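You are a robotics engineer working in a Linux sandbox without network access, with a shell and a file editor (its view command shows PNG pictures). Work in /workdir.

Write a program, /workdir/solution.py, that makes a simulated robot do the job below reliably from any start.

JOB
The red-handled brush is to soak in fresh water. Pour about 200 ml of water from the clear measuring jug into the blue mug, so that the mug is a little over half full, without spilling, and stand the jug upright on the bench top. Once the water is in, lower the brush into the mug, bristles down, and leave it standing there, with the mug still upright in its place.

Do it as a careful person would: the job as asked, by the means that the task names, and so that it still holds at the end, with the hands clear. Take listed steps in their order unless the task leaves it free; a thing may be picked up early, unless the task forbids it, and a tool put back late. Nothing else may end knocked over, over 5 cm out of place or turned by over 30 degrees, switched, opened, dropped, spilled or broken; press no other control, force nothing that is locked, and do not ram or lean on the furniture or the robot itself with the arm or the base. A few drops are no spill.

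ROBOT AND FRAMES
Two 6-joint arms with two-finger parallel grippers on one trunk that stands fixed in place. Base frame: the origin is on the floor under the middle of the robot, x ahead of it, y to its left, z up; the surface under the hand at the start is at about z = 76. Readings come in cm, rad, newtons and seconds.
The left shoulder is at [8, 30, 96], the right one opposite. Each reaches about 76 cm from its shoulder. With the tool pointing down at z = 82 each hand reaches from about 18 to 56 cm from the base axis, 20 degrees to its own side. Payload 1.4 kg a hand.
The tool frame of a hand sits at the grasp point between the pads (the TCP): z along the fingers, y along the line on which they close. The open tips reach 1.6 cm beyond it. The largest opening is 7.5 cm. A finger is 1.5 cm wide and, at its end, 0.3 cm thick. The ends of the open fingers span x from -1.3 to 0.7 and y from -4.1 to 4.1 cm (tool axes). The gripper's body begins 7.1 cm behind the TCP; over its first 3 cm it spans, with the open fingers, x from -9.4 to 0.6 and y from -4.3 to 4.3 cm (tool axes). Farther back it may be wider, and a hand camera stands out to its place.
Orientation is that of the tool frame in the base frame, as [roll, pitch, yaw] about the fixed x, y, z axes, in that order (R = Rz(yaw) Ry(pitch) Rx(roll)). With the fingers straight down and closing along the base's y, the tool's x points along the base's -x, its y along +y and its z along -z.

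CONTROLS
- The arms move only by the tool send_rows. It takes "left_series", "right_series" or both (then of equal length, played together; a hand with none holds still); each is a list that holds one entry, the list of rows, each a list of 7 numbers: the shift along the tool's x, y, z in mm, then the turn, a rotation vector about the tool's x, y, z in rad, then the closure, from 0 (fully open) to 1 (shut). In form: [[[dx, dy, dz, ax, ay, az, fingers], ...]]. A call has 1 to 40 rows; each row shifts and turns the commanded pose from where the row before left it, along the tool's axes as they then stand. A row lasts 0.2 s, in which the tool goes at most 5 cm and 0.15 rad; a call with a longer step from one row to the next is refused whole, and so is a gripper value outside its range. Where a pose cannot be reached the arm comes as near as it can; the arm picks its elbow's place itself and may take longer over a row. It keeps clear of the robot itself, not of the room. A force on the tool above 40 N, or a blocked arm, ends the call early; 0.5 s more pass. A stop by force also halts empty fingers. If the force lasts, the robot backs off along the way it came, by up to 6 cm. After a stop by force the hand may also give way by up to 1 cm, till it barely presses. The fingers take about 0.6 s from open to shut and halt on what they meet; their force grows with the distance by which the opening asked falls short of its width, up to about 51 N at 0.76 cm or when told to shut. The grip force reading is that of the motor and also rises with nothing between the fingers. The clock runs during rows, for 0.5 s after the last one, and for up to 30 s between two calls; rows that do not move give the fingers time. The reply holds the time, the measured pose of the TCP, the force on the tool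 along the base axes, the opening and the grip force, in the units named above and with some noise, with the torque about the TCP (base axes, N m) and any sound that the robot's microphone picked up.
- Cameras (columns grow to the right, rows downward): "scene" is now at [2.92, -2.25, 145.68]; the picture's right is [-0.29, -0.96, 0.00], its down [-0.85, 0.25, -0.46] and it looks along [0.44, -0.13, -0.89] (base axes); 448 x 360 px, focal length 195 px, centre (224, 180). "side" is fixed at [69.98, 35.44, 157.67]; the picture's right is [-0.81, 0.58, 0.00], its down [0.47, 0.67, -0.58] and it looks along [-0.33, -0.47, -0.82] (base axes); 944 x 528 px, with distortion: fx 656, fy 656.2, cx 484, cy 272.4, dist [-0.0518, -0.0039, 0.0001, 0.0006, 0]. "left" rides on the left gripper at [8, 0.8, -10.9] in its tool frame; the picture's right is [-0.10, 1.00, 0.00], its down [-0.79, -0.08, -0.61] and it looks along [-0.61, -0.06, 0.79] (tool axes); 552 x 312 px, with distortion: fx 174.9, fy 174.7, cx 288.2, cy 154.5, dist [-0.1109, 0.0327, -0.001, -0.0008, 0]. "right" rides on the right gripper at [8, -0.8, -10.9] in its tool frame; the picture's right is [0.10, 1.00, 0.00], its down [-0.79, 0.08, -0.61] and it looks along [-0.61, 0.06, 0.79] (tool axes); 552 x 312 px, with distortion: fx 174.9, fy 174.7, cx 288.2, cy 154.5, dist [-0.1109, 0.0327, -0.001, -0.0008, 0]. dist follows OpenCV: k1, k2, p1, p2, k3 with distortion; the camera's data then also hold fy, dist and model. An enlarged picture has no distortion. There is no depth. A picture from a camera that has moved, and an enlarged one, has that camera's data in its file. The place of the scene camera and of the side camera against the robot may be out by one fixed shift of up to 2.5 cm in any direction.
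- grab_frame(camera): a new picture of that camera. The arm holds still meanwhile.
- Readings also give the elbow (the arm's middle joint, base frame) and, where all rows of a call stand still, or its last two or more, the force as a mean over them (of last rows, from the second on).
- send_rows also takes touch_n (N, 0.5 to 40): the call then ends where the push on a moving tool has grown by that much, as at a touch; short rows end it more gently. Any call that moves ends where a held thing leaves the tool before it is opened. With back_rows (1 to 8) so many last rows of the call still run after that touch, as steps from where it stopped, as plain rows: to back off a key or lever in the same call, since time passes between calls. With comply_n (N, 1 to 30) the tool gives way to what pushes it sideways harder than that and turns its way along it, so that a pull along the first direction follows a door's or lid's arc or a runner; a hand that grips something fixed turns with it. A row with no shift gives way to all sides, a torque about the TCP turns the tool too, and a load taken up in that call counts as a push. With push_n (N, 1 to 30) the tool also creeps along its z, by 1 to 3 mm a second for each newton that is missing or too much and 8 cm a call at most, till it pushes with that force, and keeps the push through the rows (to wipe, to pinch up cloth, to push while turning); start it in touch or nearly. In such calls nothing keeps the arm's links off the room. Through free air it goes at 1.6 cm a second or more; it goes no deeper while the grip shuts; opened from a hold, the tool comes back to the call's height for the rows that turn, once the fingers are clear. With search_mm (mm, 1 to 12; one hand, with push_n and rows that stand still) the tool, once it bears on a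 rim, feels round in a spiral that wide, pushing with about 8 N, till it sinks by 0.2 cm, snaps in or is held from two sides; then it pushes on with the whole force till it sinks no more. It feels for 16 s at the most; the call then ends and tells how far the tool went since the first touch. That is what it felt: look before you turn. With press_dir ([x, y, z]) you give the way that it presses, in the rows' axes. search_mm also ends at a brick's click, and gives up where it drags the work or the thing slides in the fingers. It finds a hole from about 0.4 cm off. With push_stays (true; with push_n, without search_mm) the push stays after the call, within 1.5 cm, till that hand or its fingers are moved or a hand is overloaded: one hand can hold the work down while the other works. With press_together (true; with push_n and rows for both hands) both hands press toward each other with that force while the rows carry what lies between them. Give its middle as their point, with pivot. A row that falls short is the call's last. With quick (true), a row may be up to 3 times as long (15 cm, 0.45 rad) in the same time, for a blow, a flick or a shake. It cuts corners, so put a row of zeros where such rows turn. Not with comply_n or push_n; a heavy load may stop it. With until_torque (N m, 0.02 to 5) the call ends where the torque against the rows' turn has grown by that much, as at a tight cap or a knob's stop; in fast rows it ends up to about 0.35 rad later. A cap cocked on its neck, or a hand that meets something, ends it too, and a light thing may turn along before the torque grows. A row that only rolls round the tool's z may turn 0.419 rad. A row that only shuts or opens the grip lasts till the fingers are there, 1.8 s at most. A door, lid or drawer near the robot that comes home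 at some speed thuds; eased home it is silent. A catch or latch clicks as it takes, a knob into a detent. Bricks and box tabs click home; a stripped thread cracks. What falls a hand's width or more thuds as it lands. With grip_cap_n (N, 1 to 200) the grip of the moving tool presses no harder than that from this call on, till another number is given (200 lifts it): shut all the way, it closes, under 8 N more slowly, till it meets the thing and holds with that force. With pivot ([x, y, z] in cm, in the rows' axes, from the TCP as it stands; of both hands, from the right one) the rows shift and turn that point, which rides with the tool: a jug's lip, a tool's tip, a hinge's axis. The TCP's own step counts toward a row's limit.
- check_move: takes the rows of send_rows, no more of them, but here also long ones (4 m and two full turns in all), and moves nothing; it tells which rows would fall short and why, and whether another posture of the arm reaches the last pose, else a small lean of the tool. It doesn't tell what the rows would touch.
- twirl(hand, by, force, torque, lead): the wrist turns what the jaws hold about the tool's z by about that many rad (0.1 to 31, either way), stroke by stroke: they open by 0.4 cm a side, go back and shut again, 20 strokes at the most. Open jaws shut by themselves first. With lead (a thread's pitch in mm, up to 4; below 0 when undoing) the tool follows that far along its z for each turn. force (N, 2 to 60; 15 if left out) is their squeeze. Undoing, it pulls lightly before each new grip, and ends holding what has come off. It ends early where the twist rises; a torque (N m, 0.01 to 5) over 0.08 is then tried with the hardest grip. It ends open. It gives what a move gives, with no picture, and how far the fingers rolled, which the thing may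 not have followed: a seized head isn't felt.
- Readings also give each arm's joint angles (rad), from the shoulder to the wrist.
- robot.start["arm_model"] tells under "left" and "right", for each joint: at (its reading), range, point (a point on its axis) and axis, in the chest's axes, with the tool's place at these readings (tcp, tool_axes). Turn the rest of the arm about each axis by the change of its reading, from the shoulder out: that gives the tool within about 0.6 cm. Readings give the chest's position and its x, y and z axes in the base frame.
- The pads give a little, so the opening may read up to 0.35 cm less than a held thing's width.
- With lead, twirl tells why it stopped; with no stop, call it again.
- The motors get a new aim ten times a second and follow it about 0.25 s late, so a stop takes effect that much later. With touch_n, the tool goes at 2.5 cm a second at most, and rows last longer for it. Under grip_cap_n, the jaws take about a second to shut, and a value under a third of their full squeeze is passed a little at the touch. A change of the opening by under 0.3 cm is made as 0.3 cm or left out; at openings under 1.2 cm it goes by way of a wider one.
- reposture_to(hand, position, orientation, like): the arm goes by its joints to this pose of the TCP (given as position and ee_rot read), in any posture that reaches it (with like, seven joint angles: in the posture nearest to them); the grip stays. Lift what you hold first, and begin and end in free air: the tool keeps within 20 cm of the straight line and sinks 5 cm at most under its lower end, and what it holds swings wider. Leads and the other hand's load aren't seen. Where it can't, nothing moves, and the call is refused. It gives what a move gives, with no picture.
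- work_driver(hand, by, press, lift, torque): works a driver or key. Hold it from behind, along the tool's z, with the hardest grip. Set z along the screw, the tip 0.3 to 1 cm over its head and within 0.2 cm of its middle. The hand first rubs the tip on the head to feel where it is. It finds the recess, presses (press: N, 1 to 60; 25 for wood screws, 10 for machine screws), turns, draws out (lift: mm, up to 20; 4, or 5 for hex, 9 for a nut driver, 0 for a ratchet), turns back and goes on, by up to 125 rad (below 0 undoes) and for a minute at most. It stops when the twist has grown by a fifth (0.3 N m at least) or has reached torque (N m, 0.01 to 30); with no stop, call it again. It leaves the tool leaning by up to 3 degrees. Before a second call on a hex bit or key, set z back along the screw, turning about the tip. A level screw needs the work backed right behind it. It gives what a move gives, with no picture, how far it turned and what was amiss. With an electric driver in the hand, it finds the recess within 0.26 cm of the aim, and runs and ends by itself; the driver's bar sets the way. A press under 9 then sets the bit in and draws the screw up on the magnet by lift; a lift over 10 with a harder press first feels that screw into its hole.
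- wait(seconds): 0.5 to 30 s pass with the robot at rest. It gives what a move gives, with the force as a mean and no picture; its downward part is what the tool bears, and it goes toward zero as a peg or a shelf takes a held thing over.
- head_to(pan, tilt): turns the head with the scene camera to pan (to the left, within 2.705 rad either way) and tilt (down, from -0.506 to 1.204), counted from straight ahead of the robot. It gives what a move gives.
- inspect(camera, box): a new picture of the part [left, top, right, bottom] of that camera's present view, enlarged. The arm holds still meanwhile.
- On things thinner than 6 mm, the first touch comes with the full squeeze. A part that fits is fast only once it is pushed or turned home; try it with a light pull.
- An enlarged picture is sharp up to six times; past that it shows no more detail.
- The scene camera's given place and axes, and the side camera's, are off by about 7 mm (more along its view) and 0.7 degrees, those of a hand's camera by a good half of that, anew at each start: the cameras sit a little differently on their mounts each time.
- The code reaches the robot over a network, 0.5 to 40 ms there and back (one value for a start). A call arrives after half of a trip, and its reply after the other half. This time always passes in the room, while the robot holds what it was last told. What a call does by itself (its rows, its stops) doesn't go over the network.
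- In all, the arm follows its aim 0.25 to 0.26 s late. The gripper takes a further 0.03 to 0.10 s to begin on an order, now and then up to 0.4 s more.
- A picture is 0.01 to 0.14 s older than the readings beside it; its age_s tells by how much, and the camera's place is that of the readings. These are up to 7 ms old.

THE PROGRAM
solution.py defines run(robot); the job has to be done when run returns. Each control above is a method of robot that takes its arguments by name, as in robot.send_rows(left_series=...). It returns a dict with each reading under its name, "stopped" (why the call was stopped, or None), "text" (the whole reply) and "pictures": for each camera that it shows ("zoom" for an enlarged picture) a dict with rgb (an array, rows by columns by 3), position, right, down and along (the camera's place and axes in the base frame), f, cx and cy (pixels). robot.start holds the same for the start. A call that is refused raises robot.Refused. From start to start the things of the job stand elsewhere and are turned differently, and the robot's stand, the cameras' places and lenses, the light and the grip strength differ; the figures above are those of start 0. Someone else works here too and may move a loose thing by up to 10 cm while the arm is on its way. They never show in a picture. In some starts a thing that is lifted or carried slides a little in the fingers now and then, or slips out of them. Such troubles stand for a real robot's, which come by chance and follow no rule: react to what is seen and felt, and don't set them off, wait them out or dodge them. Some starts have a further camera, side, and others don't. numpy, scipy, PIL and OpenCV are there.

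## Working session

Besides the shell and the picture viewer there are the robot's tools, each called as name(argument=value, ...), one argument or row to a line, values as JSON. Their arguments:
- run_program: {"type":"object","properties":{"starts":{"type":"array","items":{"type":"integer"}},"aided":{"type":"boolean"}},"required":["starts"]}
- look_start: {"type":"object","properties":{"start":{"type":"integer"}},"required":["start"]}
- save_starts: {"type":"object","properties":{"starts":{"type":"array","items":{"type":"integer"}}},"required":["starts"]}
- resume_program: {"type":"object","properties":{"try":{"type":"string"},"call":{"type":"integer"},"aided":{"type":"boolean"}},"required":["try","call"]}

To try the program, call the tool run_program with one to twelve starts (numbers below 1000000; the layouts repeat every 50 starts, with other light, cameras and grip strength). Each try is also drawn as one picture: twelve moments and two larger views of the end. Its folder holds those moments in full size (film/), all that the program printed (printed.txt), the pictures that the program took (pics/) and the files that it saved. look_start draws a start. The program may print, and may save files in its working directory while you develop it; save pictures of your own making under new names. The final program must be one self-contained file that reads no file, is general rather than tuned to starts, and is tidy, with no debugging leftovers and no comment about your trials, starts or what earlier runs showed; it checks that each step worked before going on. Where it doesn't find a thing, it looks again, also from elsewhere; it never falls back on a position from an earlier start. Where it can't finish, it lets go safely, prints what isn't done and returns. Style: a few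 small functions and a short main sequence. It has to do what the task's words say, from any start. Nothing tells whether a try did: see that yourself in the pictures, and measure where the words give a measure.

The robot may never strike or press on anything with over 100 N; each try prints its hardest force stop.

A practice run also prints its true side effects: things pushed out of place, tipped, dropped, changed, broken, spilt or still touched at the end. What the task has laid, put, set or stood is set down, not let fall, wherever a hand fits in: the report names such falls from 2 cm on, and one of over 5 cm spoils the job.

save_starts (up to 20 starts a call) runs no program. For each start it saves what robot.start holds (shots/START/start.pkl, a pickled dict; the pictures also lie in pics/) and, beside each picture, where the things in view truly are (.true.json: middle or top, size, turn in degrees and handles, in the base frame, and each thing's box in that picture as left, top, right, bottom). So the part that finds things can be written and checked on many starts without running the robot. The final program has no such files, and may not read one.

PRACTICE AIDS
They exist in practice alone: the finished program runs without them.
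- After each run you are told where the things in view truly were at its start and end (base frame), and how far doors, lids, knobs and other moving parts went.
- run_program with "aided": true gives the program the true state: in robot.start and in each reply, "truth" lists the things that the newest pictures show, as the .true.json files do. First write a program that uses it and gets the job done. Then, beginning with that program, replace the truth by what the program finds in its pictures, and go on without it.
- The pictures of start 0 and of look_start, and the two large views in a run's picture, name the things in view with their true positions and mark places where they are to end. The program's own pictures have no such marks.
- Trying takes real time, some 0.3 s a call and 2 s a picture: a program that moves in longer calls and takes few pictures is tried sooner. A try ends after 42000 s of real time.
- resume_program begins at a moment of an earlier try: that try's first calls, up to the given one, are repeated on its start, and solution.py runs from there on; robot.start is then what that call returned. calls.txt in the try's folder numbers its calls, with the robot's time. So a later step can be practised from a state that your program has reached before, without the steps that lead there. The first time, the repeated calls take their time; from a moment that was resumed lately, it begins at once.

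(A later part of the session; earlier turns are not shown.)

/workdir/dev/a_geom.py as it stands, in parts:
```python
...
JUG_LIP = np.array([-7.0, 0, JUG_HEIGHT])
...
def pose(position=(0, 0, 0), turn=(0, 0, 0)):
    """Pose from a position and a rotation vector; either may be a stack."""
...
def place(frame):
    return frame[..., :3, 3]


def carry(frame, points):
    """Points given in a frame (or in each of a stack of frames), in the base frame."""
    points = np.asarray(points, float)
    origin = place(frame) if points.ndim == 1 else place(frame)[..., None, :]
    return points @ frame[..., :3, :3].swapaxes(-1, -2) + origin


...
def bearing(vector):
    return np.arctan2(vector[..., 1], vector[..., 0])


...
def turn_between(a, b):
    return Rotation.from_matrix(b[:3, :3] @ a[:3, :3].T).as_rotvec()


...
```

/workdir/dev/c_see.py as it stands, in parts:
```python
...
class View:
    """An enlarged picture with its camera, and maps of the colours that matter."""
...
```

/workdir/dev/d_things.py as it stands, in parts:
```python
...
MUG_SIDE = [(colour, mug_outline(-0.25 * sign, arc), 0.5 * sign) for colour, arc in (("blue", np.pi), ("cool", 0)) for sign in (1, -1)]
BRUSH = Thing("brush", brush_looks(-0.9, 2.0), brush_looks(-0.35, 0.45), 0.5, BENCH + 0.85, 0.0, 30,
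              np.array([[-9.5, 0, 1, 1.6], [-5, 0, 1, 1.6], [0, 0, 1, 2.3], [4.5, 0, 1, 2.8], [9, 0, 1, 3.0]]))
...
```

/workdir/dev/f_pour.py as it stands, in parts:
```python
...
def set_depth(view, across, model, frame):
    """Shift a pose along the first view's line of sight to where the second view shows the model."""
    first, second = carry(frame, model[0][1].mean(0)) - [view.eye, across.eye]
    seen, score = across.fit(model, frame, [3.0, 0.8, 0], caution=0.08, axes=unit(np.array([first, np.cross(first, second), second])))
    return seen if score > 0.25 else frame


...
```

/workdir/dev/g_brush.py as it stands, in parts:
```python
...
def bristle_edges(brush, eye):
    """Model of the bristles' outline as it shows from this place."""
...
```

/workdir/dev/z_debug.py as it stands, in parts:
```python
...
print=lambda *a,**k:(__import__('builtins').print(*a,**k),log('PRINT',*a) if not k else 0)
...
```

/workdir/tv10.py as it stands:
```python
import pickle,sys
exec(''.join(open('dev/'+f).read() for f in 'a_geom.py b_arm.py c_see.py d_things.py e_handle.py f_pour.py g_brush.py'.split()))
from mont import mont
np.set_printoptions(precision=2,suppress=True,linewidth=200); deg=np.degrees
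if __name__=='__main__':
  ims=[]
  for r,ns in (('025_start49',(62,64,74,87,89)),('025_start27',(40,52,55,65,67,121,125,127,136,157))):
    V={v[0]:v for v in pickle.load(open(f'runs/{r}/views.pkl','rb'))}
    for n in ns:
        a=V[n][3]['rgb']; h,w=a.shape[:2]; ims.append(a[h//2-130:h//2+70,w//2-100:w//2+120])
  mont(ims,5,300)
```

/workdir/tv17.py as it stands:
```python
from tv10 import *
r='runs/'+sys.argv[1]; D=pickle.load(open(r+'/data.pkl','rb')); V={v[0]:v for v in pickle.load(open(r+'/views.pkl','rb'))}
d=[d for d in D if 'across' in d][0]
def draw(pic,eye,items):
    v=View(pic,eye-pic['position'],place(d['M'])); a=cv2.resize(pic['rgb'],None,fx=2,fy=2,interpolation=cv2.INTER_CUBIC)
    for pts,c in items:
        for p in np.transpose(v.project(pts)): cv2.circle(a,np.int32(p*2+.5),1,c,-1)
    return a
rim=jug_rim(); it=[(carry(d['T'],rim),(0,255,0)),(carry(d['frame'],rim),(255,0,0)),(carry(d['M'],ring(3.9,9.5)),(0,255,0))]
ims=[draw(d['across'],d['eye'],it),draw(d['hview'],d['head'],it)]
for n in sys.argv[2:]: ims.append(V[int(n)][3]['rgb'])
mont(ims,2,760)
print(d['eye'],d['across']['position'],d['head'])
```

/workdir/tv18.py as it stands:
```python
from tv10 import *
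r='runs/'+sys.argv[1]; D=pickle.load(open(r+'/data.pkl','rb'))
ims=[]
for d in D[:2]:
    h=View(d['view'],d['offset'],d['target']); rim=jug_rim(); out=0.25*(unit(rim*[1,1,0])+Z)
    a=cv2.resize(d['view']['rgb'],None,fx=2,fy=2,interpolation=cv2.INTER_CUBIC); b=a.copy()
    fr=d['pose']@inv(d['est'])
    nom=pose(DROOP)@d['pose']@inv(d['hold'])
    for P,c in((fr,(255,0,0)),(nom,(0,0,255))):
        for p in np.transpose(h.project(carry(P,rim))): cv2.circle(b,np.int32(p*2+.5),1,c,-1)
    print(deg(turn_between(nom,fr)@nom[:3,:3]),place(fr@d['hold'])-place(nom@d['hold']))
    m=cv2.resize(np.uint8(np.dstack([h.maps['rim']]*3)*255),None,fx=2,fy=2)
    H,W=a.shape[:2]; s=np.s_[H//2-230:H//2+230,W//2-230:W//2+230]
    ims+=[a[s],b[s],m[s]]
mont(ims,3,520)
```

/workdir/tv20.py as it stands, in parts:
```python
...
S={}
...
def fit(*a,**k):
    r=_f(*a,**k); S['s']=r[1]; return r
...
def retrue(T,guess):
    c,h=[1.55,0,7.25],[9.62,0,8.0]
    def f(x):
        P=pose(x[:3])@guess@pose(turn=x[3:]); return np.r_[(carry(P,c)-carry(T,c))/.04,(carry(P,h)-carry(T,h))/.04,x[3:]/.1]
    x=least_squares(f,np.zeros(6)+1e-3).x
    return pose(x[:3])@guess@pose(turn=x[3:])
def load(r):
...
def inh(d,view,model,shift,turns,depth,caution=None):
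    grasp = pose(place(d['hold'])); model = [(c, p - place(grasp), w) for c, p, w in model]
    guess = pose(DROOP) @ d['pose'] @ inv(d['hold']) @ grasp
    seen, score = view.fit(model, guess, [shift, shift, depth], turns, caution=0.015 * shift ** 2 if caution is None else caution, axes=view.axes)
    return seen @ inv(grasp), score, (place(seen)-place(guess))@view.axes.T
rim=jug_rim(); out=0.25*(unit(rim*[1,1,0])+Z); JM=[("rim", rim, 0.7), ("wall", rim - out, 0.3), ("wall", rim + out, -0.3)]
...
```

run_program(
  starts=[21,20,33,34,36,37,41,44,45,47],
  aided=true,
)

```text
start 21: the program ran to its end; ended at 178 s after 164 calls; force stops 0; side effects: none; picture: runs/033_start21/film.png
truly, at the start (base frame, cm): measuring jug middle [60.4, -24.3, 83.2], turned -105.0 degrees; mug middle [58.2, -3.9, 80.7], turned -85.0 degrees; wooden bench top top [73.0, 30.0, 76.0], turned -90.0 degrees; dusting brush middle [42.4, 21.5, 76.8], turned -89.0 degrees; insulating tape middle [59.0, -40.0, 76.9], turned -90.0 degrees; right bench drawer middle [50.4, -6.0, 63.6], slid to 0.0 (shut 0.0, open 34.0); black speed dial middle [84.0, 31.5, 91.8], turned to 0.0 degrees (shut 0.0, open 135.0)
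truly, at the end (base frame, cm): measuring jug middle [61.2, -24.7, 83.2], turned -102.0 degrees; mug middle [58.2, -3.9, 80.7], turned -85.0 degrees; wooden bench top top [73.0, 30.0, 76.0], turned -90.0 degrees; dusting brush middle [56.0, -0.5, 86.8], turned -37.0 degrees; insulating tape middle [59.0, -40.0, 76.9], turned -90.0 degrees
truly, parts that move: right bench drawer slides from 0 (shut) to 340 (open) mm: 0 at the start, 0 to 0 on the way, 0 at the end; black speed dial turns from 0 (shut) to 135 (open) degrees: 0 at the start, 0 to 0 on the way, 0 at the end; left bench drawer slides from 0 (shut) to 340 (open) mm: 0 at the start, 0 to 0 on the way, 0 at the end; motor shaft turns from 0 (shut) to 360 (open) degrees: 0 at the start, 0 to 0 on the way, 0 at the end
The mug holds about 213 ml and the jug stands on the bench.
The brush stands in the mug.

start 20: the program ran to its end; ended at 249 s after 201 calls; force stops 0; side effects: none; picture: runs/033_start20/film.png
truly, at the start (base frame, cm): measuring jug middle [47.4, -23.9, 83.2], turned 1.0 degrees; mug middle [59.7, 6.3, 80.7], turned 30.0 degrees; wooden bench top top [73.0, 35.0, 76.0], turned -90.0 degrees; dusting brush middle [51.6, 17.8, 76.8], turned -173.0 degrees; insulating tape middle [59.0, -35.0, 76.9], turned -90.0 degrees; right bench drawer middle [50.4, -1.0, 63.6], slid to 0.0 (shut 0.0, open 34.0); black speed dial middle [84.0, 36.5, 91.8], turned to 0.0 degrees (shut 0.0, open 135.0)
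truly, at the end (base frame, cm): measuring jug middle [60.6, -15.3, 83.2], turned -61.0 degrees; mug middle [59.7, 6.3, 80.7], turned 30.0 degrees; wooden bench top top [73.0, 35.0, 76.0], turned -90.0 degrees; dusting brush middle [55.9, 6.8, 86.9], turned -32.0 degrees; insulating tape middle [59.0, -35.0, 76.9], turned -90.0 degrees
truly, parts that move: right bench drawer slides from 0 (shut) to 340 (open) mm: 0 at the start, 0 to 0 on the way, 0 at the end; black speed dial turns from 0 (shut) to 135 (open) degrees: 0 at the start, 0 to 0 on the way, 0 at the end; tilt ratchet turns from 0 (shut) to 20 (open) degrees: -0 at the start, -0 to -0 on the way, -0 at the end; neck bracket turns from 0 (shut) to 35 (open) degrees: -0 at the start, -0 to -0 on the way, -0 at the end; motor shaft turns from 0 (shut) to 360 (open) degrees: 0 at the start, 0 to 0 on the way, 0 at the end
The mug holds about 216 ml and the jug stands on the bench.
The brush stands in the mug.

start 33: the program ran to its end; ended at 232 s after 198 calls; force stops 0; side effects: none; picture: runs/033_start33/film.png
truly, at the start (base frame, cm): measuring jug middle [61.5, -24.4, 83.2], turned 69.0 degrees; mug middle [53.9, 3.1, 80.7], turned 143.0 degrees; wooden bench top top [73.0, 30.0, 76.0], turned -90.0 degrees; dusting brush middle [40.7, 18.9, 76.8], turned 97.0 degrees; insulating tape middle [59.0, -40.0, 76.9], turned -90.0 degrees; right bench drawer middle [50.4, -6.0, 63.6], slid to 0.0 (shut 0.0, open 34.0); black speed dial middle [84.0, 31.5, 91.8], turned to 0.0 degrees (shut 0.0, open 135.0)
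truly, at the end (base frame, cm): measuring jug middle [46.3, -23.1, 83.2], turned -50.0 degrees; mug middle [53.9, 3.1, 80.7], turned 143.0 degrees; wooden bench top top [73.0, 30.0, 76.0], turned -90.0 degrees; dusting brush middle [53.2, 3.5, 86.8], turned -36.0 degrees; insulating tape middle [59.0, -40.0, 76.9], turned -90.0 degrees
truly, parts that move: right bench drawer slides from 0 (shut) to 340 (open) mm: 0 at the start, 0 to 0 on the way, 0 at the end; black speed dial turns from 0 (shut) to 135 (open) degrees: 0 at the start, 0 to 0 on the way, 0 at the end
The mug holds about 201 ml and the jug stands on the bench.
Step failed: the brush is no longer where it was.
The brush stands in the mug.

start 34: the program ran to its end; ended at 327 s after 260 calls; force stops 0; side effects: none; picture: runs/033_start34/film.png
truly, at the start (base frame, cm): measuring jug middle [61.2, -22.7, 83.2], turned 53.0 degrees; mug middle [65.1, -2.3, 80.7], turned -47.0 degrees; wooden bench top top [73.0, 30.0, 76.0], turned -90.0 degrees; dusting brush middle [53.0, 17.0, 76.8], turned -180.0 degrees; insulating tape middle [59.0, -40.0, 76.9], turned -90.0 degrees; right bench drawer middle [50.4, -6.0, 63.6], slid to 0.0 (shut 0.0, open 34.0); black speed dial middle [84.0, 31.5, 91.8], turned to 0.0 degrees (shut 0.0, open 135.0)
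truly, at the end (base frame, cm): measuring jug middle [53.6, -23.5, 83.2], turned -62.0 degrees; mug middle [65.1, -2.3, 80.7], turned -47.0 degrees; wooden bench top top [73.0, 30.0, 76.0], turned -90.0 degrees; dusting brush middle [61.7, 0.4, 86.9], turned -32.0 degrees; insulating tape middle [59.0, -40.0, 76.9], turned -90.0 degrees
truly, parts that move: right bench drawer slides from 0 (shut) to 340 (open) mm: 0 at the start, 0 to 0 on the way, 0 at the end; black speed dial turns from 0 (shut) to 135 (open) degrees: 0 at the start, 0 to 0 on the way, 0 at the end; tilt ratchet turns from 0 (shut) to 20 (open) degrees: -0 at the start, -0 to -0 on the way, -0 at the end; neck bracket turns from 0 (shut) to 35 (open) degrees: -0 at the start, -0 to -0 on the way, -0 at the end; motor shaft turns from 0 (shut) to 360 (open) degrees: 0 at the start, 0 to 0 on the way, 0 at the end; left bench drawer slides from 0 (shut) to 340 (open) mm: 0 at the start, 0 to 0 on the way, 0 at the end; swing knob slides from 0 (shut) to 8 (open) mm: 0 at the start, 0 to 0 on the way, 0 at the end
The mug holds about 209 ml and the jug stands on the bench.
Step failed: the brush is no longer where it was.
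Step failed: the left arm stopped short: stopped in row 8 (left hand): the held thing left the tool; the commanded pose is now the measured one.
The brush stands in the mug.

start 36: the program ran to its end; ended at 220 s after 193 calls; force stops 0; side effects: none; picture: runs/033_start36/film.png
truly, at the start (base frame, cm): measuring jug middle [42.6, -24.1, 83.2], turned 14.0 degrees; mug middle [53.9, -5.1, 80.7], turned -73.0 degrees; wooden bench top top [73.0, 25.0, 76.0], turned -90.0 degrees; dusting brush middle [42.7, 15.6, 76.8], turned 87.0 degrees; insulating tape middle [59.0, -45.0, 76.9], turned -90.0 degrees; right bench drawer middle [50.4, -11.0, 63.6], slid to 0.0 (shut 0.0, open 34.0); left bench drawer middle [50.4, 61.0, 63.6], slid to 0.0 (shut 0.0, open 34.0); swing knob middle [76.5, 51.5, 95.5], slid to 0.0 (shut 0.0, open 0.8); white fan head middle [80.5, 44.0, 92.0], turned -152.0 degrees; white guard nut middle [80.5, 44.0, 84.6], turned -152.0 degrees; rear fan guard middle [80.5, 44.0, 80.9], turned -152.0 degrees; motor shaft middle [80.5, 44.0, 80.6], turned to 0.0 degrees (shut 0.0, open 360.0); black speed dial middle [84.0, 26.5, 91.8], turned to 0.0 degrees (shut 0.0, open 135.0)
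truly, at the end (base frame, cm): measuring jug middle [57.3, -24.1, 83.2], turned -68.0 degrees; mug middle [53.9, -5.1, 80.7], turned -73.0 degrees; wooden bench top top [73.0, 25.0, 76.0], turned -90.0 degrees; dusting brush middle [51.5, -1.6, 86.8], turned -43.0 degrees; insulating tape middle [59.0, -45.0, 76.9], turned -90.0 degrees
truly, parts that move: right bench drawer slides from 0 (shut) to 340 (open) mm: 0 at the start, 0 to 0 on the way, 0 at the end; left bench drawer slides from 0 (shut) to 340 (open) mm: 0 at the start, 0 to 0 on the way, 0 at the end; swing knob slides from 0 (shut) to 8 (open) mm: 0 at the start, 0 to 0 on the way, 0 at the end; motor shaft turns from 0 (shut) to 360 (open) degrees: 0 at the start, 0 to 0 on the way, 0 at the end; black speed dial turns from 0 (shut) to 135 (open) degrees: 0 at the start, 0 to 0 on the way, 0 at the end
The mug holds about 196 ml and the jug stands on the bench.
Step failed: the brush is no longer where it was.
The brush stands in the mug.

start 37: the program ran to its end; ended at 203 s after 173 calls; force stops 0; side effects: none; picture: runs/033_start37/film.png
truly, at the start (base frame, cm): measuring jug middle [59.6, -19.2, 83.2], turned 14.0 degrees; mug middle [51.6, 1.1, 80.7], turned -29.0 degrees; wooden bench top top [68.0, 35.0, 76.0], turned -90.0 degrees; dusting brush middle [38.4, 21.1, 76.8], turned -96.0 degrees; insulating tape middle [54.0, -35.0, 76.9], turned -90.0 degrees; right bench drawer middle [45.4, -1.0, 63.6], slid to 0.0 (shut 0.0, open 34.0); black speed dial middle [79.0, 36.5, 91.8], turned to 0.0 degrees (shut 0.0, open 135.0); cross-head pivot bolt middle [80.9, 44.0, 91.8], turned 11.0 degrees; neck bracket middle [79.6, 46.3, 91.7], turned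 to -0.0 degrees (shut 0.0, open 35.0); white fan head middle [75.5, 54.0, 92.0], turned -152.0 degrees; tilt ratchet middle [79.8, 45.9, 91.8], turned to -0.0 degrees (shut 0.0, open 20.0); white guard nut middle [75.5, 54.0, 84.6], turned -152.0 degrees; rear fan guard middle [75.5, 54.0, 80.9], turned -152.0 degrees; motor shaft middle [75.5, 54.0, 80.6], turned to 0.0 degrees (shut 0.0, open 360.0); round fan neck middle [82.3, 41.1, 91.8], turned -152.0 degrees
truly, at the end (base frame, cm): measuring jug middle [56.6, -15.0, 83.2], turned -50.0 degrees; mug middle [51.6, 1.1, 80.7], turned -29.0 degrees; wooden bench top top [68.0, 35.0, 76.0], turned -90.0 degrees; dusting brush middle [47.6, 3.1, 86.8], turned -25.0 degrees; insulating tape middle [54.0, -35.0, 76.9], turned -90.0 degrees
truly, parts that move: right bench drawer slides from 0 (shut) to 340 (open) mm: 0 at the start, 0 to 0 on the way, 0 at the end; black speed dial turns from 0 (shut) to 135 (open) degrees: 0 at the start, 0 to 0 on the way, 0 at the end; neck bracket turns from 0 (shut) to 35 (open) degrees: -0 at the start, -0 to -0 on the way, -0 at the end; tilt ratchet turns from 0 (shut) to 20 (open) degrees: -0 at the start, -0 to -0 on the way, -0 at the end; motor shaft turns from 0 (shut) to 360 (open) degrees: 0 at the start, 0 to 0 on the way, 0 at the end; swing knob slides from 0 (shut) to 8 (open) mm: 0 at the start, 0 to 0 on the way, 0 at the end
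The mug holds about 218 ml and the jug stands on the bench.
The brush stands in the mug.

start 41: the program ran to its end; ended at 319 s after 255 calls; force stops 0; side effects: none; picture: runs/033_start41/film.png
truly, at the start (base frame, cm): measuring jug middle [40.9, -16.3, 83.2], turned 120.0 degrees; mug middle [51.2, 4.2, 80.7], turned 83.0 degrees; wooden bench top top [73.0, 30.0, 76.0], turned -90.0 degrees; dusting brush middle [53.0, 17.0, 76.8], turned -180.0 degrees; insulating tape middle [59.0, -40.0, 76.9], turned -90.0 degrees; right bench drawer middle [50.4, -6.0, 63.6], slid to 0.0 (shut 0.0, open 34.0); black speed dial middle [84.0, 31.5, 91.8], turned to 0.0 degrees (shut 0.0, open 135.0)
truly, at the end (base frame, cm): measuring jug middle [52.5, -16.5, 83.2], turned -89.0 degrees; mug middle [51.2, 4.2, 80.7], turned 83.0 degrees; wooden bench top top [73.0, 30.0, 76.0], turned -90.0 degrees; dusting brush middle [48.5, 3.3, 86.8], turned -20.0 degrees; insulating tape middle [59.0, -40.0, 76.9], turned -90.0 degrees
truly, parts that move: right bench drawer slides from 0 (shut) to 340 (open) mm: 0 at the start, 0 to 0 on the way, 0 at the end; black speed dial turns from 0 (shut) to 135 (open) degrees: 0 at the start, 0 to 0 on the way, 0 at the end; neck bracket turns from 0 (shut) to 35 (open) degrees: -0 at the start, -0 to -0 on the way, -0 at the end; motor shaft turns from 0 (shut) to 360 (open) degrees: 0 at the start, 0 to 0 on the way, 0 at the end; swing knob slides from 0 (shut) to 8 (open) mm: 0 at the start, 0 to 0 on the way, 0 at the end
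The mug holds about 194 ml and the jug stands on the bench.
Step failed: the brush is no longer where it was.
The brush stands in the mug.

start 44: the program ran to its end; ended at 289 s after 227 calls; force stops 0; side effects: none; picture: runs/033_start44/film.png
truly, at the start (base frame, cm): measuring jug middle [46.0, -14.0, 83.2], turned 67.0 degrees; mug middle [65.9, -7.8, 80.7], turned 117.0 degrees; wooden bench top top [73.0, 30.0, 76.0], turned -90.0 degrees; dusting brush middle [53.0, 17.0, 76.8], turned -180.0 degrees; insulating tape middle [59.0, -40.0, 76.9], turned -90.0 degrees; right bench drawer middle [50.4, -6.0, 63.6], slid to 0.0 (shut 0.0, open 34.0); black speed dial middle [84.0, 31.5, 91.8], turned to 0.0 degrees (shut 0.0, open 135.0); white fan head middle [80.5, 49.0, 92.0], turned -152.0 degrees; white guard nut middle [80.5, 49.0, 84.6], turned -152.0 degrees; left bench drawer middle [50.4, 66.0, 63.6], slid to 0.0 (shut 0.0, open 34.0)
truly, at the end (base frame, cm): measuring jug middle [60.7, -26.4, 83.2], turned -91.0 degrees; mug middle [65.9, -7.8, 80.7], turned 117.0 degrees; wooden bench top top [73.0, 30.0, 76.0], turned -90.0 degrees; dusting brush middle [68.6, -11.1, 86.9], turned 138.0 degrees; insulating tape middle [59.0, -40.0, 76.9], turned -90.0 degrees
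truly, parts that move: right bench drawer slides from 0 (shut) to 340 (open) mm: 0 at the start, 0 to 0 on the way, 0 at the end; black speed dial turns from 0 (shut) to 135 (open) degrees: 0 at the start, 0 to 0 on the way, 0 at the end; left bench drawer slides from 0 (shut) to 340 (open) mm: 0 at the start, 0 to 0 on the way, 0 at the end; neck bracket turns from 0 (shut) to 35 (open) degrees: -0 at the start, -0 to -0 on the way, -0 at the end; motor shaft turns from 0 (shut) to 360 (open) degrees: 0 at the start, 0 to 0 on the way, 0 at the end; swing knob slides from 0 (shut) to 8 (open) mm: 0 at the start, 0 to 0 on the way, 0 at the end
The mug holds about 207 ml and the jug stands on the bench.
Step failed: the brush is no longer where it was.
The brush stands in the mug.

start 45: the program ran to its end; ended at 247 s after 183 calls; force stops 0; side effects: none; picture: runs/033_start45/film.png
truly, at the start (base frame, cm): measuring jug middle [60.4, -27.2, 83.2], turned 103.0 degrees; mug middle [55.0, -1.9, 80.7], turned 92.0 degrees; wooden bench top top [73.0, 25.0, 76.0], turned -90.0 degrees; dusting brush middle [53.0, 12.0, 76.8], turned -180.0 degrees; insulating tape middle [59.0, -45.0, 76.9], turned -90.0 degrees; right bench drawer middle [50.4, -11.0, 63.6], slid to 0.0 (shut 0.0, open 34.0); left bench drawer middle [50.4, 61.0, 63.6], slid to 0.0 (shut 0.0, open 34.0); swing knob middle [76.5, 51.5, 95.5], slid to 0.0 (shut 0.0, open 0.8); white fan head middle [80.5, 44.0, 92.0], turned -152.0 degrees; white guard nut middle [80.5, 44.0, 84.6], turned -152.0 degrees; rear fan guard middle [80.5, 44.0, 80.9], turned -152.0 degrees; black speed dial middle [84.0, 26.5, 91.8], turned to 0.0 degrees (shut 0.0, open 135.0)
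truly, at the end (base frame, cm): measuring jug middle [62.2, -22.4, 83.2], turned -110.0 degrees; mug middle [55.0, -1.9, 80.7], turned 92.0 degrees; wooden bench top top [73.0, 25.0, 76.0], turned -90.0 degrees; dusting brush middle [53.1, -2.0, 86.8], turned -41.0 degrees; insulating tape middle [59.0, -45.0, 76.9], turned -90.0 degrees
truly, parts that move: right bench drawer slides from 0 (shut) to 340 (open) mm: 0 at the start, 0 to 0 on the way, 0 at the end; left bench drawer slides from 0 (shut) to 340 (open) mm: 0 at the start, 0 to 0 on the way, 0 at the end; swing knob slides from 0 (shut) to 8 (open) mm: 0 at the start, 0 to 0 on the way, 0 at the end; black speed dial turns from 0 (shut) to 135 (open) degrees: 0 at the start, 0 to 0 on the way, 0 at the end; neck bracket turns from 0 (shut) to 35 (open) degrees: -0 at the start, -0 to -0 on the way, -0 at the end; motor shaft turns from 0 (shut) to 360 (open) degrees: 0 at the start, 0 to 0 on the way, 0 at the end
The mug holds about 203 ml and the jug stands on the bench.
The brush stands in the mug.

start 47: the program ran to its end; ended at 192 s after 176 calls; force stops 0; side effects: none; picture: runs/033_start47/film.png
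truly, at the start (base frame, cm): measuring jug middle [56.8, -26.6, 83.2], turned -126.0 degrees; mug middle [61.8, -0.7, 80.7], turned -40.0 degrees; wooden bench top top [78.0, 25.0, 76.0], turned -90.0 degrees; dusting brush middle [44.5, 11.3, 76.8], turned 80.0 degrees; insulating tape middle [64.0, -45.0, 76.9], turned -90.0 degrees; right bench drawer middle [55.4, -11.0, 63.6], slid to 0.0 (shut 0.0, open 34.0); left bench drawer middle [55.4, 61.0, 63.6], slid to 0.0 (shut 0.0, open 34.0)
truly, at the end (base frame, cm): measuring jug middle [58.0, -27.0, 83.2], turned -120.0 degrees; mug middle [61.8, -0.7, 80.7], turned -40.0 degrees; wooden bench top top [78.0, 25.0, 76.0], turned -90.0 degrees; dusting brush middle [60.9, 0.3, 87.7], turned -34.0 degrees; insulating tape middle [64.0, -45.0, 76.9], turned -90.0 degrees
truly, parts that move: right bench drawer slides from 0 (shut) to 340 (open) mm: 0 at the start, 0 to 0 on the way, 0 at the end; left bench drawer slides from 0 (shut) to 340 (open) mm: 0 at the start, 0 to 0 on the way, 0 at the end; black speed dial turns from 0 (shut) to 135 (open) degrees: 0 at the start, 0 to 0 on the way, 0 at the end
The mug holds about 200 ml and the jug stands on the bench.
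Step failed: the brush is no longer where it was.
The brush stands in the mug.
```

```bash
cd /workdir; for s in 21 20 33 34 36 37 41 44 45 47; do echo "== $s"; f=runs/033_start$s/log.txt; grep -E "depth" $f | grep -E "tilt [2-4][0-9]$" | cut -c1-130; grep -E " ml t .*lip" $f | sed -n '1p;$p' | cut -c1-70; grep -E "level|TROUBLE|STOP|MOVED|TEXT" $f | cut -c1-110 | tr '\n' ';'; echo; done
```

```text
== 21
 75   77 depth s0.40 share 1.00 [ 1.7  0.2 -0.5] true-est pt [-2.6 -0.6  0.2] rot [10.  0.  0.] tilt 33
 86   85 mug 0 ml t 85.1 tilt 53.2 lip [-1.1 -0.7  5.1] err [-0.2 -0. 
 98   91 mug 197 ml t 90.8 tilt 61.8 lip [-1.4 -0.7  4.1] err [-0.1  0
 24   32 level 6.95;121  120 level 4.60;
== 20
 94  110 depth s0.71 share 1.00 [ 0.9  0.  -0.8] true-est pt [0.5 0.3 0.1] rot [-4. -0. -1.] tilt 34
104  118 mug 0 ml t 117.9 tilt 53.8 lip [ 0.2 -0.6  3.7] err [0.  0.  
116  124 mug 201 ml t 123.9 tilt 61.9 lip [ 0.5 -0.6  3.9] err [ 0.  -
 24   32 level 6.85; 49   70 level 6.85;132  147 level 4.35;
== 33
 97  118 depth s0.85 share 1.00 [-0.5 -0.1  0.1] true-est pt [0.7 0.3 0.1] rot [-1.  0. -0.] tilt 32
108  126 mug 0 ml t 126.0 tilt 53.0 lip [ 0.2 -0.6  4.4] err [0.1 0.  
120  131 mug 181 ml t 131.3 tilt 61.9 lip [-0.1 -0.8  4.3] err [ 0.  -
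 24   32 level 6.90; 51   76 level 7.00;135  156 level 4.80;149  168 TROUBLE in confirm the brush is no longer where it was s0.06 share 0.85;
== 34
 99  118 depth s0.73 share 1.00 [ 0.  -0.3 -0.8] true-est pt [0.4 0.2 0.2] rot [ 0. -0.  1.] tilt 35
109  125 mug 0 ml t 125.3 tilt 55.0 lip [ 0.4 -0.2  4.4] err [-0.1  0.
119  130 mug 196 ml t 129.9 tilt 61.9 lip [ 0.6 -0.   3.8] err [0.1 0.
 24   32 level 6.70; 50   75 level 6.75;135  154 level 4.30;149  168 TROUBLE in confirm the brush is no longer where it was s0.06 share 0.76;198  243 STOPPED stopped in row 8 (left hand): the held thing left the tool; the commanded pose is now the mea;
== 36
 93  109 depth s0.82 share 1.00 [-0.  -0.1 -0.4] true-est pt [0.5 0.6 0.1] rot [-4.  1. -1.] tilt 33
102  115 mug 0 ml t 115.4 tilt 52.1 lip [ 0.1 -0.7  4.5] err [-0.1 -0.
114  121 mug 182 ml t 120.9 tilt 61.1 lip [ 0.6 -0.4  3.5] err [ 0.1 -
 24   32 level 7.10; 49   71 level 7.05;130  143 level 4.95;144  155 TROUBLE in confirm the brush is no longer where it was s0.05 share 0.65;
== 37
 91  109 depth s0.65 share 0.84 [ 0.9  0.  -0.7] true-est pt [0.2 0.1 0.1] rot [-0. -1. -2.] tilt 33
103  118 mug 0 ml t 117.9 tilt 53.9 lip [-0.5 -1.   5.1] err [-0.1 -0.
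115  124 mug 204 ml t 123.6 tilt 62.0 lip [-0.2 -0.9  4.6] err [-0.   
 24   32 level 6.80; 49   72 level 6.85;130  146 level 4.35;
== 41
 99  119 depth s0.71 share 1.00 [-0.1 -0.1 -0.4] true-est pt [-0.2  0.2  0.1] rot [1. 1. 1.] tilt 32
109  126 mug 0 ml t 126.0 tilt 52.3 lip [ 0.3 -0.3  4. ] err [0.1 0.1 
121  132 mug 184 ml t 131.5 tilt 60.9 lip [ 0.2 -0.3  4.1] err [0.1 0.
 24   32 level 7.10; 50   76 level 7.00;140  158 level 4.90;180  210 TROUBLE in confirm the brush is no longer where it was s0.00 share 0.91;
== 44
104  124 depth s0.10 share 1.00 [0. 0. 0.] true-est pt [-0.2  0.1 -0.5] rot [0. 1. 2.] tilt 34
115  132 mug 0 ml t 132.3 tilt 53.1 lip [ 0.1 -0.3  3.6] err [-0.1  0.
127  138 mug 196 ml t 137.9 tilt 61.8 lip [ 0.6 -0.3  3.3] err [-0.1  
 24   32 level 6.85; 53   80 level 6.80;143  162 level 4.50;180  217 TROUBLE in confirm the brush is no longer where it was s0.00 share 0.96;
== 45
 74  105 depth s0.80 share 1.00 [ 0.1 -0.1 -0.4] true-est pt [0.3 0.6 0.1] rot [-5.  2.  2.] tilt 33
 83  112 mug 0 ml t 111.9 tilt 51.2 lip [ 0.  -0.3  3.8] err [0.1 0.  
 97  118 mug 187 ml t 118.2 tilt 61.9 lip [ 0.4 -0.2  3.3] err [ 0.  -
 24   32 level 7.00; 51   74 level 7.05;112  143 level 4.80;
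== 47
 80   81 depth s0.78 share 1.00 [ 0.5  0.  -0.2] true-est pt [-1.4 -0.1  0.1] rot [6. 1. 1.] tilt 33
 90   88 mug 0 ml t 87.8 tilt 53.0 lip [-0.7 -0.6  4.6] err [-0.   0.1
102   93 mug 186 ml t 93.3 tilt 61.7 lip [-0.3 -0.6  3.4] err [ 0.  -0
 24   32 level 6.95;118  119 level 4.80;129  129 TROUBLE in confirm the brush is no longer where it was s0.00 share 0.76;
```

```bash
cd /workdir; for s in 33 34 36 41 44 47; do grep -E "check brush|TROUBLE" runs/033_start$s/log.txt | cut -c1-75 | tr '\n' ';' | tr -s ' '; echo; done; grep -E "offset|check|held|inhand|across" runs/033_start21/log.txt | head -12 | cut -c1-170;  grep -E "held|inhand" runs/033_start47/log.txt | head -4 | cut -c1-170; grep across runs/033_start44/log.txt; python tv18.py 033_start21; cp pics/m1.png pics/m2.png; python tv17.py 033_start21
```

```text
142 156 check brush s0.78 (40.2 18.3 76.8 98) true-est pt [ 0.8 0.7 -0. ];149 168 TROUBLE in confirm the brush is no longer where it was s0.06 share;162 179 check brush s0.95 (34.7 24.0 76.8 101) true-est pt [ 0.7 0.7 -0.1;
142 154 check brush s0.77 (53.0 17.7 76.8 -180) true-est pt [ 0. -0.6 -0.;149 168 TROUBLE in confirm the brush is no longer where it was s0.06 share;162 180 check brush s0.81 (49.3 22.5 76.8 -178) true-est pt [ 0. -0.3 -0.;188 223 check brush s0.82 (48.1 23.5 76.8 -91) true-est pt [ 0.3 -1.6 -0.1;211 258 check brush s0.79 (47.3 23.1 76.8 -91) true-est pt [ 0.7 -1.2 -0. ;
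137 143 check brush s0.73 (42.7 15.0 76.8 87) true-est pt [-0. 0.6 -0. ];144 155 TROUBLE in confirm the brush is no longer where it was s0.05 share;157 166 check brush s0.80 (37.8 21.5 76.8 90) true-est pt [-0.2 0.7 -0.1];
147 158 check brush s0.75 (53.3 16.9 76.8 -178) true-est pt [-0.3 0.5 -0.;173 198 check brush s0.61 (43.6 17.9 76.8 -141) true-est pt [-0.1 0.3 -0.;180 210 TROUBLE in confirm the brush is no longer where it was s0.00 share;193 223 check brush s0.59 (49.7 14.7 76.8 -140) true-est pt [-0.2 0. -0.;219 264 check brush s0.77 (44.2 14.0 76.8 -114) true-est pt [ 0.2 -0.2 -0.;
150 162 check brush s0.79 (53.5 17.2 76.8 -179) true-est pt [-0.5 0.1 -0.;176 206 check brush s0.85 (49.5 18.5 76.8 -102) true-est pt [-0.1 -0.7 -0.;180 217 TROUBLE in confirm the brush is no longer where it was s0.00 share;191 229 check brush s0.87 (53.8 22.7 76.8 -102) true-est pt [-0.1 -0.6 -0.;
125 119 check brush s0.74 (44.4 10.5 76.8 81) true-est pt [ 0.2 0.8 -0. ];129 129 TROUBLE in confirm the brush is no longer where it was s0.00 share;140 138 check brush s0.72 (38.7 14.8 76.8 87) true-est pt [ 0.2 0.4 -0.1];
 20   32 check jug s0.60 (60.8 -23.4 76.0 -106) true-est pt [-0.1  0.7 -0.1] rot [ 0. -0.  1.] tilt 0
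 20   32 offset [-1.4  0.2 -2. ]
 22   32 check mug s0.83 (58.0 -2.0 76.0 -85) true-est pt [ 0.  0. -0.] rot [ 0. -0.  0.] tilt 0
 24   32 check jug s0.59 (60.7 -22.9 76.0 -105) true-est pt [ 0.   0.1 -0.1] rot [ 0. -0.  0.] tilt 0
 34   48 held jug side1/15 w0.97 err [0.3 0.1 0.5] true-est pt [-0.3  0.7 -0.9] rot [-0. -3.  4.] tilt 2
 39   53 held jug side1/15 w0.97 err [0.  0.  0.1] true-est pt [ 0.1  0.5 -1.6] rot [-2. -5.  3.] tilt 5
 51   61 inhand s0.43 w0.97 tilt 5.4 lead 6.2 err [-0.1 -0.  -0.1] true-est pt [-0.4 -0.   0.1] rot [-0.  0.  3.] tilt 5 rel [  3.7 -10.5   5.8]
 73   77 inhand s0.55 w0.97 tilt 32.5 lead 8.9 err [ 0.  0. -0.] true-est pt [ 1.   0.3 -0.2] rot [-5.  0. -1.] tilt 33 rel [ 0.7 -1.9  9.8]
 75   77 across s0.76 [-1.2 -0.5 -1. ]
119  120 check mug s0.84 (58.0 -2.0 76.0 -85) true-est pt [ 0.  0. -0.] rot [ 0. -0.  0.] tilt 0
121  120 check jug s0.62 (61.4 -23.3 76.0 -104) true-est pt [-0.1  0.2 -0.1] rot [ 0. -0.  2.] tilt 0
124  120 check mug s0.84 (58.0 -2.0 76.0 -85) true-est pt [ 0.  0. -0.] rot [ 0. -0.  0.] tilt 0
 34   49 held jug side1/15 w0.97 err [ 0.4 -0.1  0.6] true-est pt [-0.5  0.9 -1.1] rot [-0. -2.  6.] tilt 1
 39   54 held jug side1/15 w0.97 err [-0.1 -0.  -0. ] true-est pt [-0.1  0.5 -1.8] rot [-2. -3.  5.] tilt 4
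 56   65 inhand s0.42 w0.97 tilt 4.0 lead 6.4 err [-0.1 -0.1  0.2] true-est pt [-0.3  0.1 -0.1] rot [1. 1. 1.] tilt 3 rel [  3.3 -11.6   6.3]
 78   81 inhand s0.39 w0.97 tilt 33.5 lead 7.6 err [-0.   0.   0.1] true-est pt [ 0.6  0.4 -0.1] rot [-5.  1.  0.] tilt 33 rel [ 1.  -1.9  9.2]
104  124 across s0.50 [-0.1  0.4 -1.6]
210  263 across s0.49 [-0.1  1.1  2.1]
215  266 across s0.48 [-0.1  1.1  2.1]
[-1.4  -5.13  0.08] [0.15 0.5  0.46]
[-2.98 -4.64  3.67] [0.08 0.35 0.61]
[ 21.57  44.28 104.28] [ 22.73  44.79 105.27] [  3.67   0.16 145.42]
```

View /workdir/pics/m1.png

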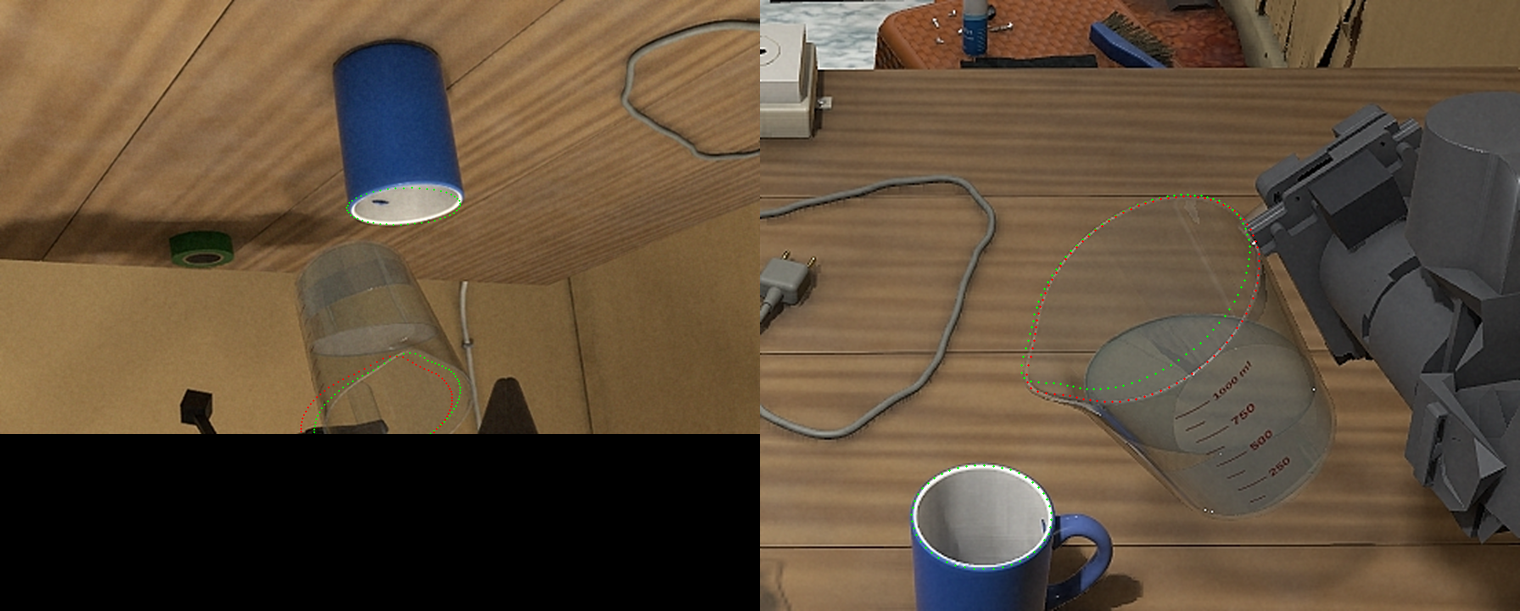

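```bash
cd /workdir; cat > tv23.py <<'E'
from tv20 import *
def across(p,mug,roll):
    target=carry(mug,12*Z); view=View(p,0,target); guess=pose(place(mug),bearing(target-view.eye)*Z)
    seen,score=view.fit(MUG_SIDE,guess,[7,7,0],[roll,0,0],axes=view.axes); fix=guess@inv(seen)
    p={**p,**{a:fix[:3,:3]@p[a] for a in('right','down','along')}}
    return View(p,carry(fix,view.eye)-view.eye,target),score,deg(turn_between(guess,seen)@guess[:3,0])
R={True:[],False:[]}
for r in sorted(sum([glob.glob('runs/%s_*'%k) for k in sys.argv[1:]],[])):
    for d,delta,mug in load(r):
        if 'across' not in d or d['T'] is None: continue
        if '033' in r: mug=pose(place(d['M'])); delta=0
        br=abs(d['hold'][2,3])<3; pt=[11,0,0] if br else JUG_LIP
        h=View(d['view'],d['offset']+delta,d['target'],d['balls']); dm=place(d['M'])-place(mug); row=[]
        fr,s,sh=inh(d,h,BRUSH.fine,2.8,[.1,.6,.05],3) if br else inh(d,h,JM,1.8,[.22,.26,.24],3)
        T=d['T'] if br else retrue(d['T'],fr); e=[carry(T,pt)-carry(fr,pt)-dm]
        for roll in (0,.13):
            v,sc,ro=across(d['across'],mug,roll)
            g=set_depth(h,v,bristle_edges(fr,v.eye) if br else [("rim", rim[rim[:, 0] < 0], 1.0)],fr)
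            e.append(carry(T,pt)-carry(g,pt)-dm); row.append('%.2f %.2f %4.1f'%(sc,S['s'],ro))
        R[br].append(e)
        if not br: print(r[5:],*row,*[x.round(1) for x in e])
for k,v in R.items():
    v=np.array(v); print('brush' if k else 'jug',len(v)); print(np.hstack([v.mean(0),v.std(0),abs(v).max(0)]))
E
python tv23.py 030 032 > o1.txt & python tv23.py 033; wait; cat o1.txt
```

```text
033_start20 0.79 0.71  0.0 0.79 0.79 -3.0 [ 0.9  0.3 -0.5] [-0.1  0.3  0.3] [0.6 0.5 0.4]
033_start21 0.76 0.43 -0.0 0.89 0.75 -3.2 [ 0.3  0.1 -0.2] [-1.4 -0.1  0.4] [-0.5  0.   0.2]
033_start33 0.85 0.85  0.0 0.85 0.86  0.9 [ 0.   0.1 -0. ] [ 0.5  0.2 -0.1] [ 0.2  0.2 -0.1]
033_start34 0.90 0.73  0.0 0.90 0.73  1.0 [ 0.4 -0.1 -0.5] [0.6 0.2 0.2] [0.3 0.2 0.2]
033_start36 0.79 0.82  0.0 0.80 0.76  2.3 [-0.1  0.3 -0.2] [0.3 0.5 0.3] [-0.2  0.4  0.3]
033_start37 0.68 0.66 -0.0 0.72 0.72 -2.4 [ 1.   0.1 -0.5] [-0.4 -0.1  0.1] [0.3 0.1 0.1]
033_start41 0.72 0.71 -0.0 0.72 0.70  1.0 [-0.1  0.2 -0.2] [0.  0.3 0.3] [-0.2  0.3  0.3]
033_start44 0.49 0.06 -0.0 0.92 0.14  7.4 [-0.2  0.1 -0.5] [-0.2  0.1 -0.5] [-0.2  0.1 -0.5]
033_start45 0.75 0.80 -0.0 0.77 0.75  1.9 [-0.2  0.3 -0.2] [0.2 0.5 0.3] [-0.3  0.4  0.2]
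033_start47 0.80 0.78  0.0 0.80 0.79 -0.2 [-0.1  0.2 -0. ] [-0.5  0.2  0.3] [-0.4  0.2  0.4]
brush 22
[[-0.06  0.06 -0.02  0.77  0.24  0.61  1.34  0.51  1.09]
 [-0.26  0.05  0.22  0.52  0.22  0.32  1.64  0.53  1.  ]
 [-0.01  0.    0.15  0.39  0.2   0.25  1.17  0.34  0.78]]
jug 10
[[ 0.2   0.15 -0.29  0.41  0.11  0.18  0.99  0.29  0.51]
 [-0.09  0.22  0.16  0.55  0.19  0.27  1.4   0.51  0.51]
 [-0.03  0.23  0.14  0.35  0.14  0.25  0.59  0.45  0.51]]
030_start14 0.72 0.70 -0.0 0.74 0.73 -2.3 [-0.1  0.2 -0.3] [-0.7  0.2  0.4] [-0.2  0.4  0.4]
030_start15 0.82 0.75  0.0 0.83 0.76  1.2 [ 0.4  0.3 -0.4] [0.8 0.5 0.2] [0.5 0.4 0.2]
030_start15 0.82 0.78 -0.0 0.83 0.80  0.9 [ 0.2  0.3 -0.1] [0.9 0.6 0.1] [0.7 0.5 0.1]
030_start19 0.77 0.60 -0.0 0.78 0.59 -0.8 [ 0.3 -0.1 -0.5] [-0.4  0.1  0.2] [-0.1  0.1  0.2]
030_start22 0.69 0.55  0.0 0.73 0.61 -1.6 [ 0.3  0.3 -0.2] [-0.6  0.2  0.2] [-0.1  0.4  0.3]
030_start31 0.58 0.19 -0.0 0.66 0.74  7.1 [ 0.7  0.3 -0.5] [ 0.7  0.3 -0.5] [ 0.1  0.2 -0. ]
030_start39 0.79 0.57  0.0 0.81 0.62  1.0 [ 0.2  0.4 -0.3] [0.4 0.7 0.5] [0.3 0.6 0.4]
030_start42 0.72 0.51  0.0 0.73 0.54  0.7 [-0.9  0.1  0.5] [-0.   0.3  0.2] [-0.1  0.2  0.2]
030_start7 0.88 0.35  0.0 0.90 0.44 -1.9 [ 0.1  0.5 -0.3] [-0.5  0.4  0.2] [-0.2  0.6  0.3]
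032_start18 0.90 0.56 -0.0 0.90 0.57 -0.5 [ 0.9  0.4 -0.6] [-0.4  0.2  0.2] [-0.3  0.2  0.3]
032_start20 0.79 0.68  0.0 0.79 0.78 -2.6 [ 0.3  0.3 -0.3] [-0.6  0.2  0.2] [0.  0.4 0.3]
032_start21 0.77 0.35  0.0 0.90 0.73 -3.8 [ 0.3  0.1 -0. ] [-1.1 -0.1  0.3] [-0.2  0.1  0.2]
032_start23 0.79 0.76 -0.0 0.80 0.77 -3.0 [ 0.4  0.2 -0.4] [-0.2  0.3  0.3] [0.5 0.5 0.4]
032_start25 0.72 0.66  0.0 0.72 0.66  0.0 [ 0.7  0.3 -0.9] [0.5 0.5 0.3] [0.5 0.5 0.3]
032_start26 0.79 0.54  0.0 0.84 0.43  2.8 [ 0.2  0.3 -0.1] [0.3 0.6 0.4] [-0.4  0.3  0.2]
032_start28 0.81 0.72  0.0 0.81 0.71  0.9 [ 0.3  0.3 -0.5] [0.3 0.5 0.3] [0.2 0.5 0.2]
032_start32 0.82 0.54  0.0 0.86 0.62 -1.9 [-0.1  0.2  0.2] [-0.8 -0.   0.2] [-0.3  0.1  0.3]
brush 35
[[-0.02  0.21 -0.1   0.99  0.22  0.9   2.19  0.71  2.28]
 [-0.1   0.18  0.05  0.42  0.22  0.18  1.21  0.57  0.55]
 [-0.02  0.17  0.01  0.26  0.22  0.15  0.72  0.61  0.33]]
jug 17
[[ 0.26  0.25 -0.27  0.38  0.12  0.32  0.92  0.46  0.92]
 [-0.08  0.32  0.22  0.6   0.21  0.2   1.11  0.69  0.51]
 [ 0.05  0.35  0.25  0.33  0.16  0.11  0.71  0.62  0.43]]
```

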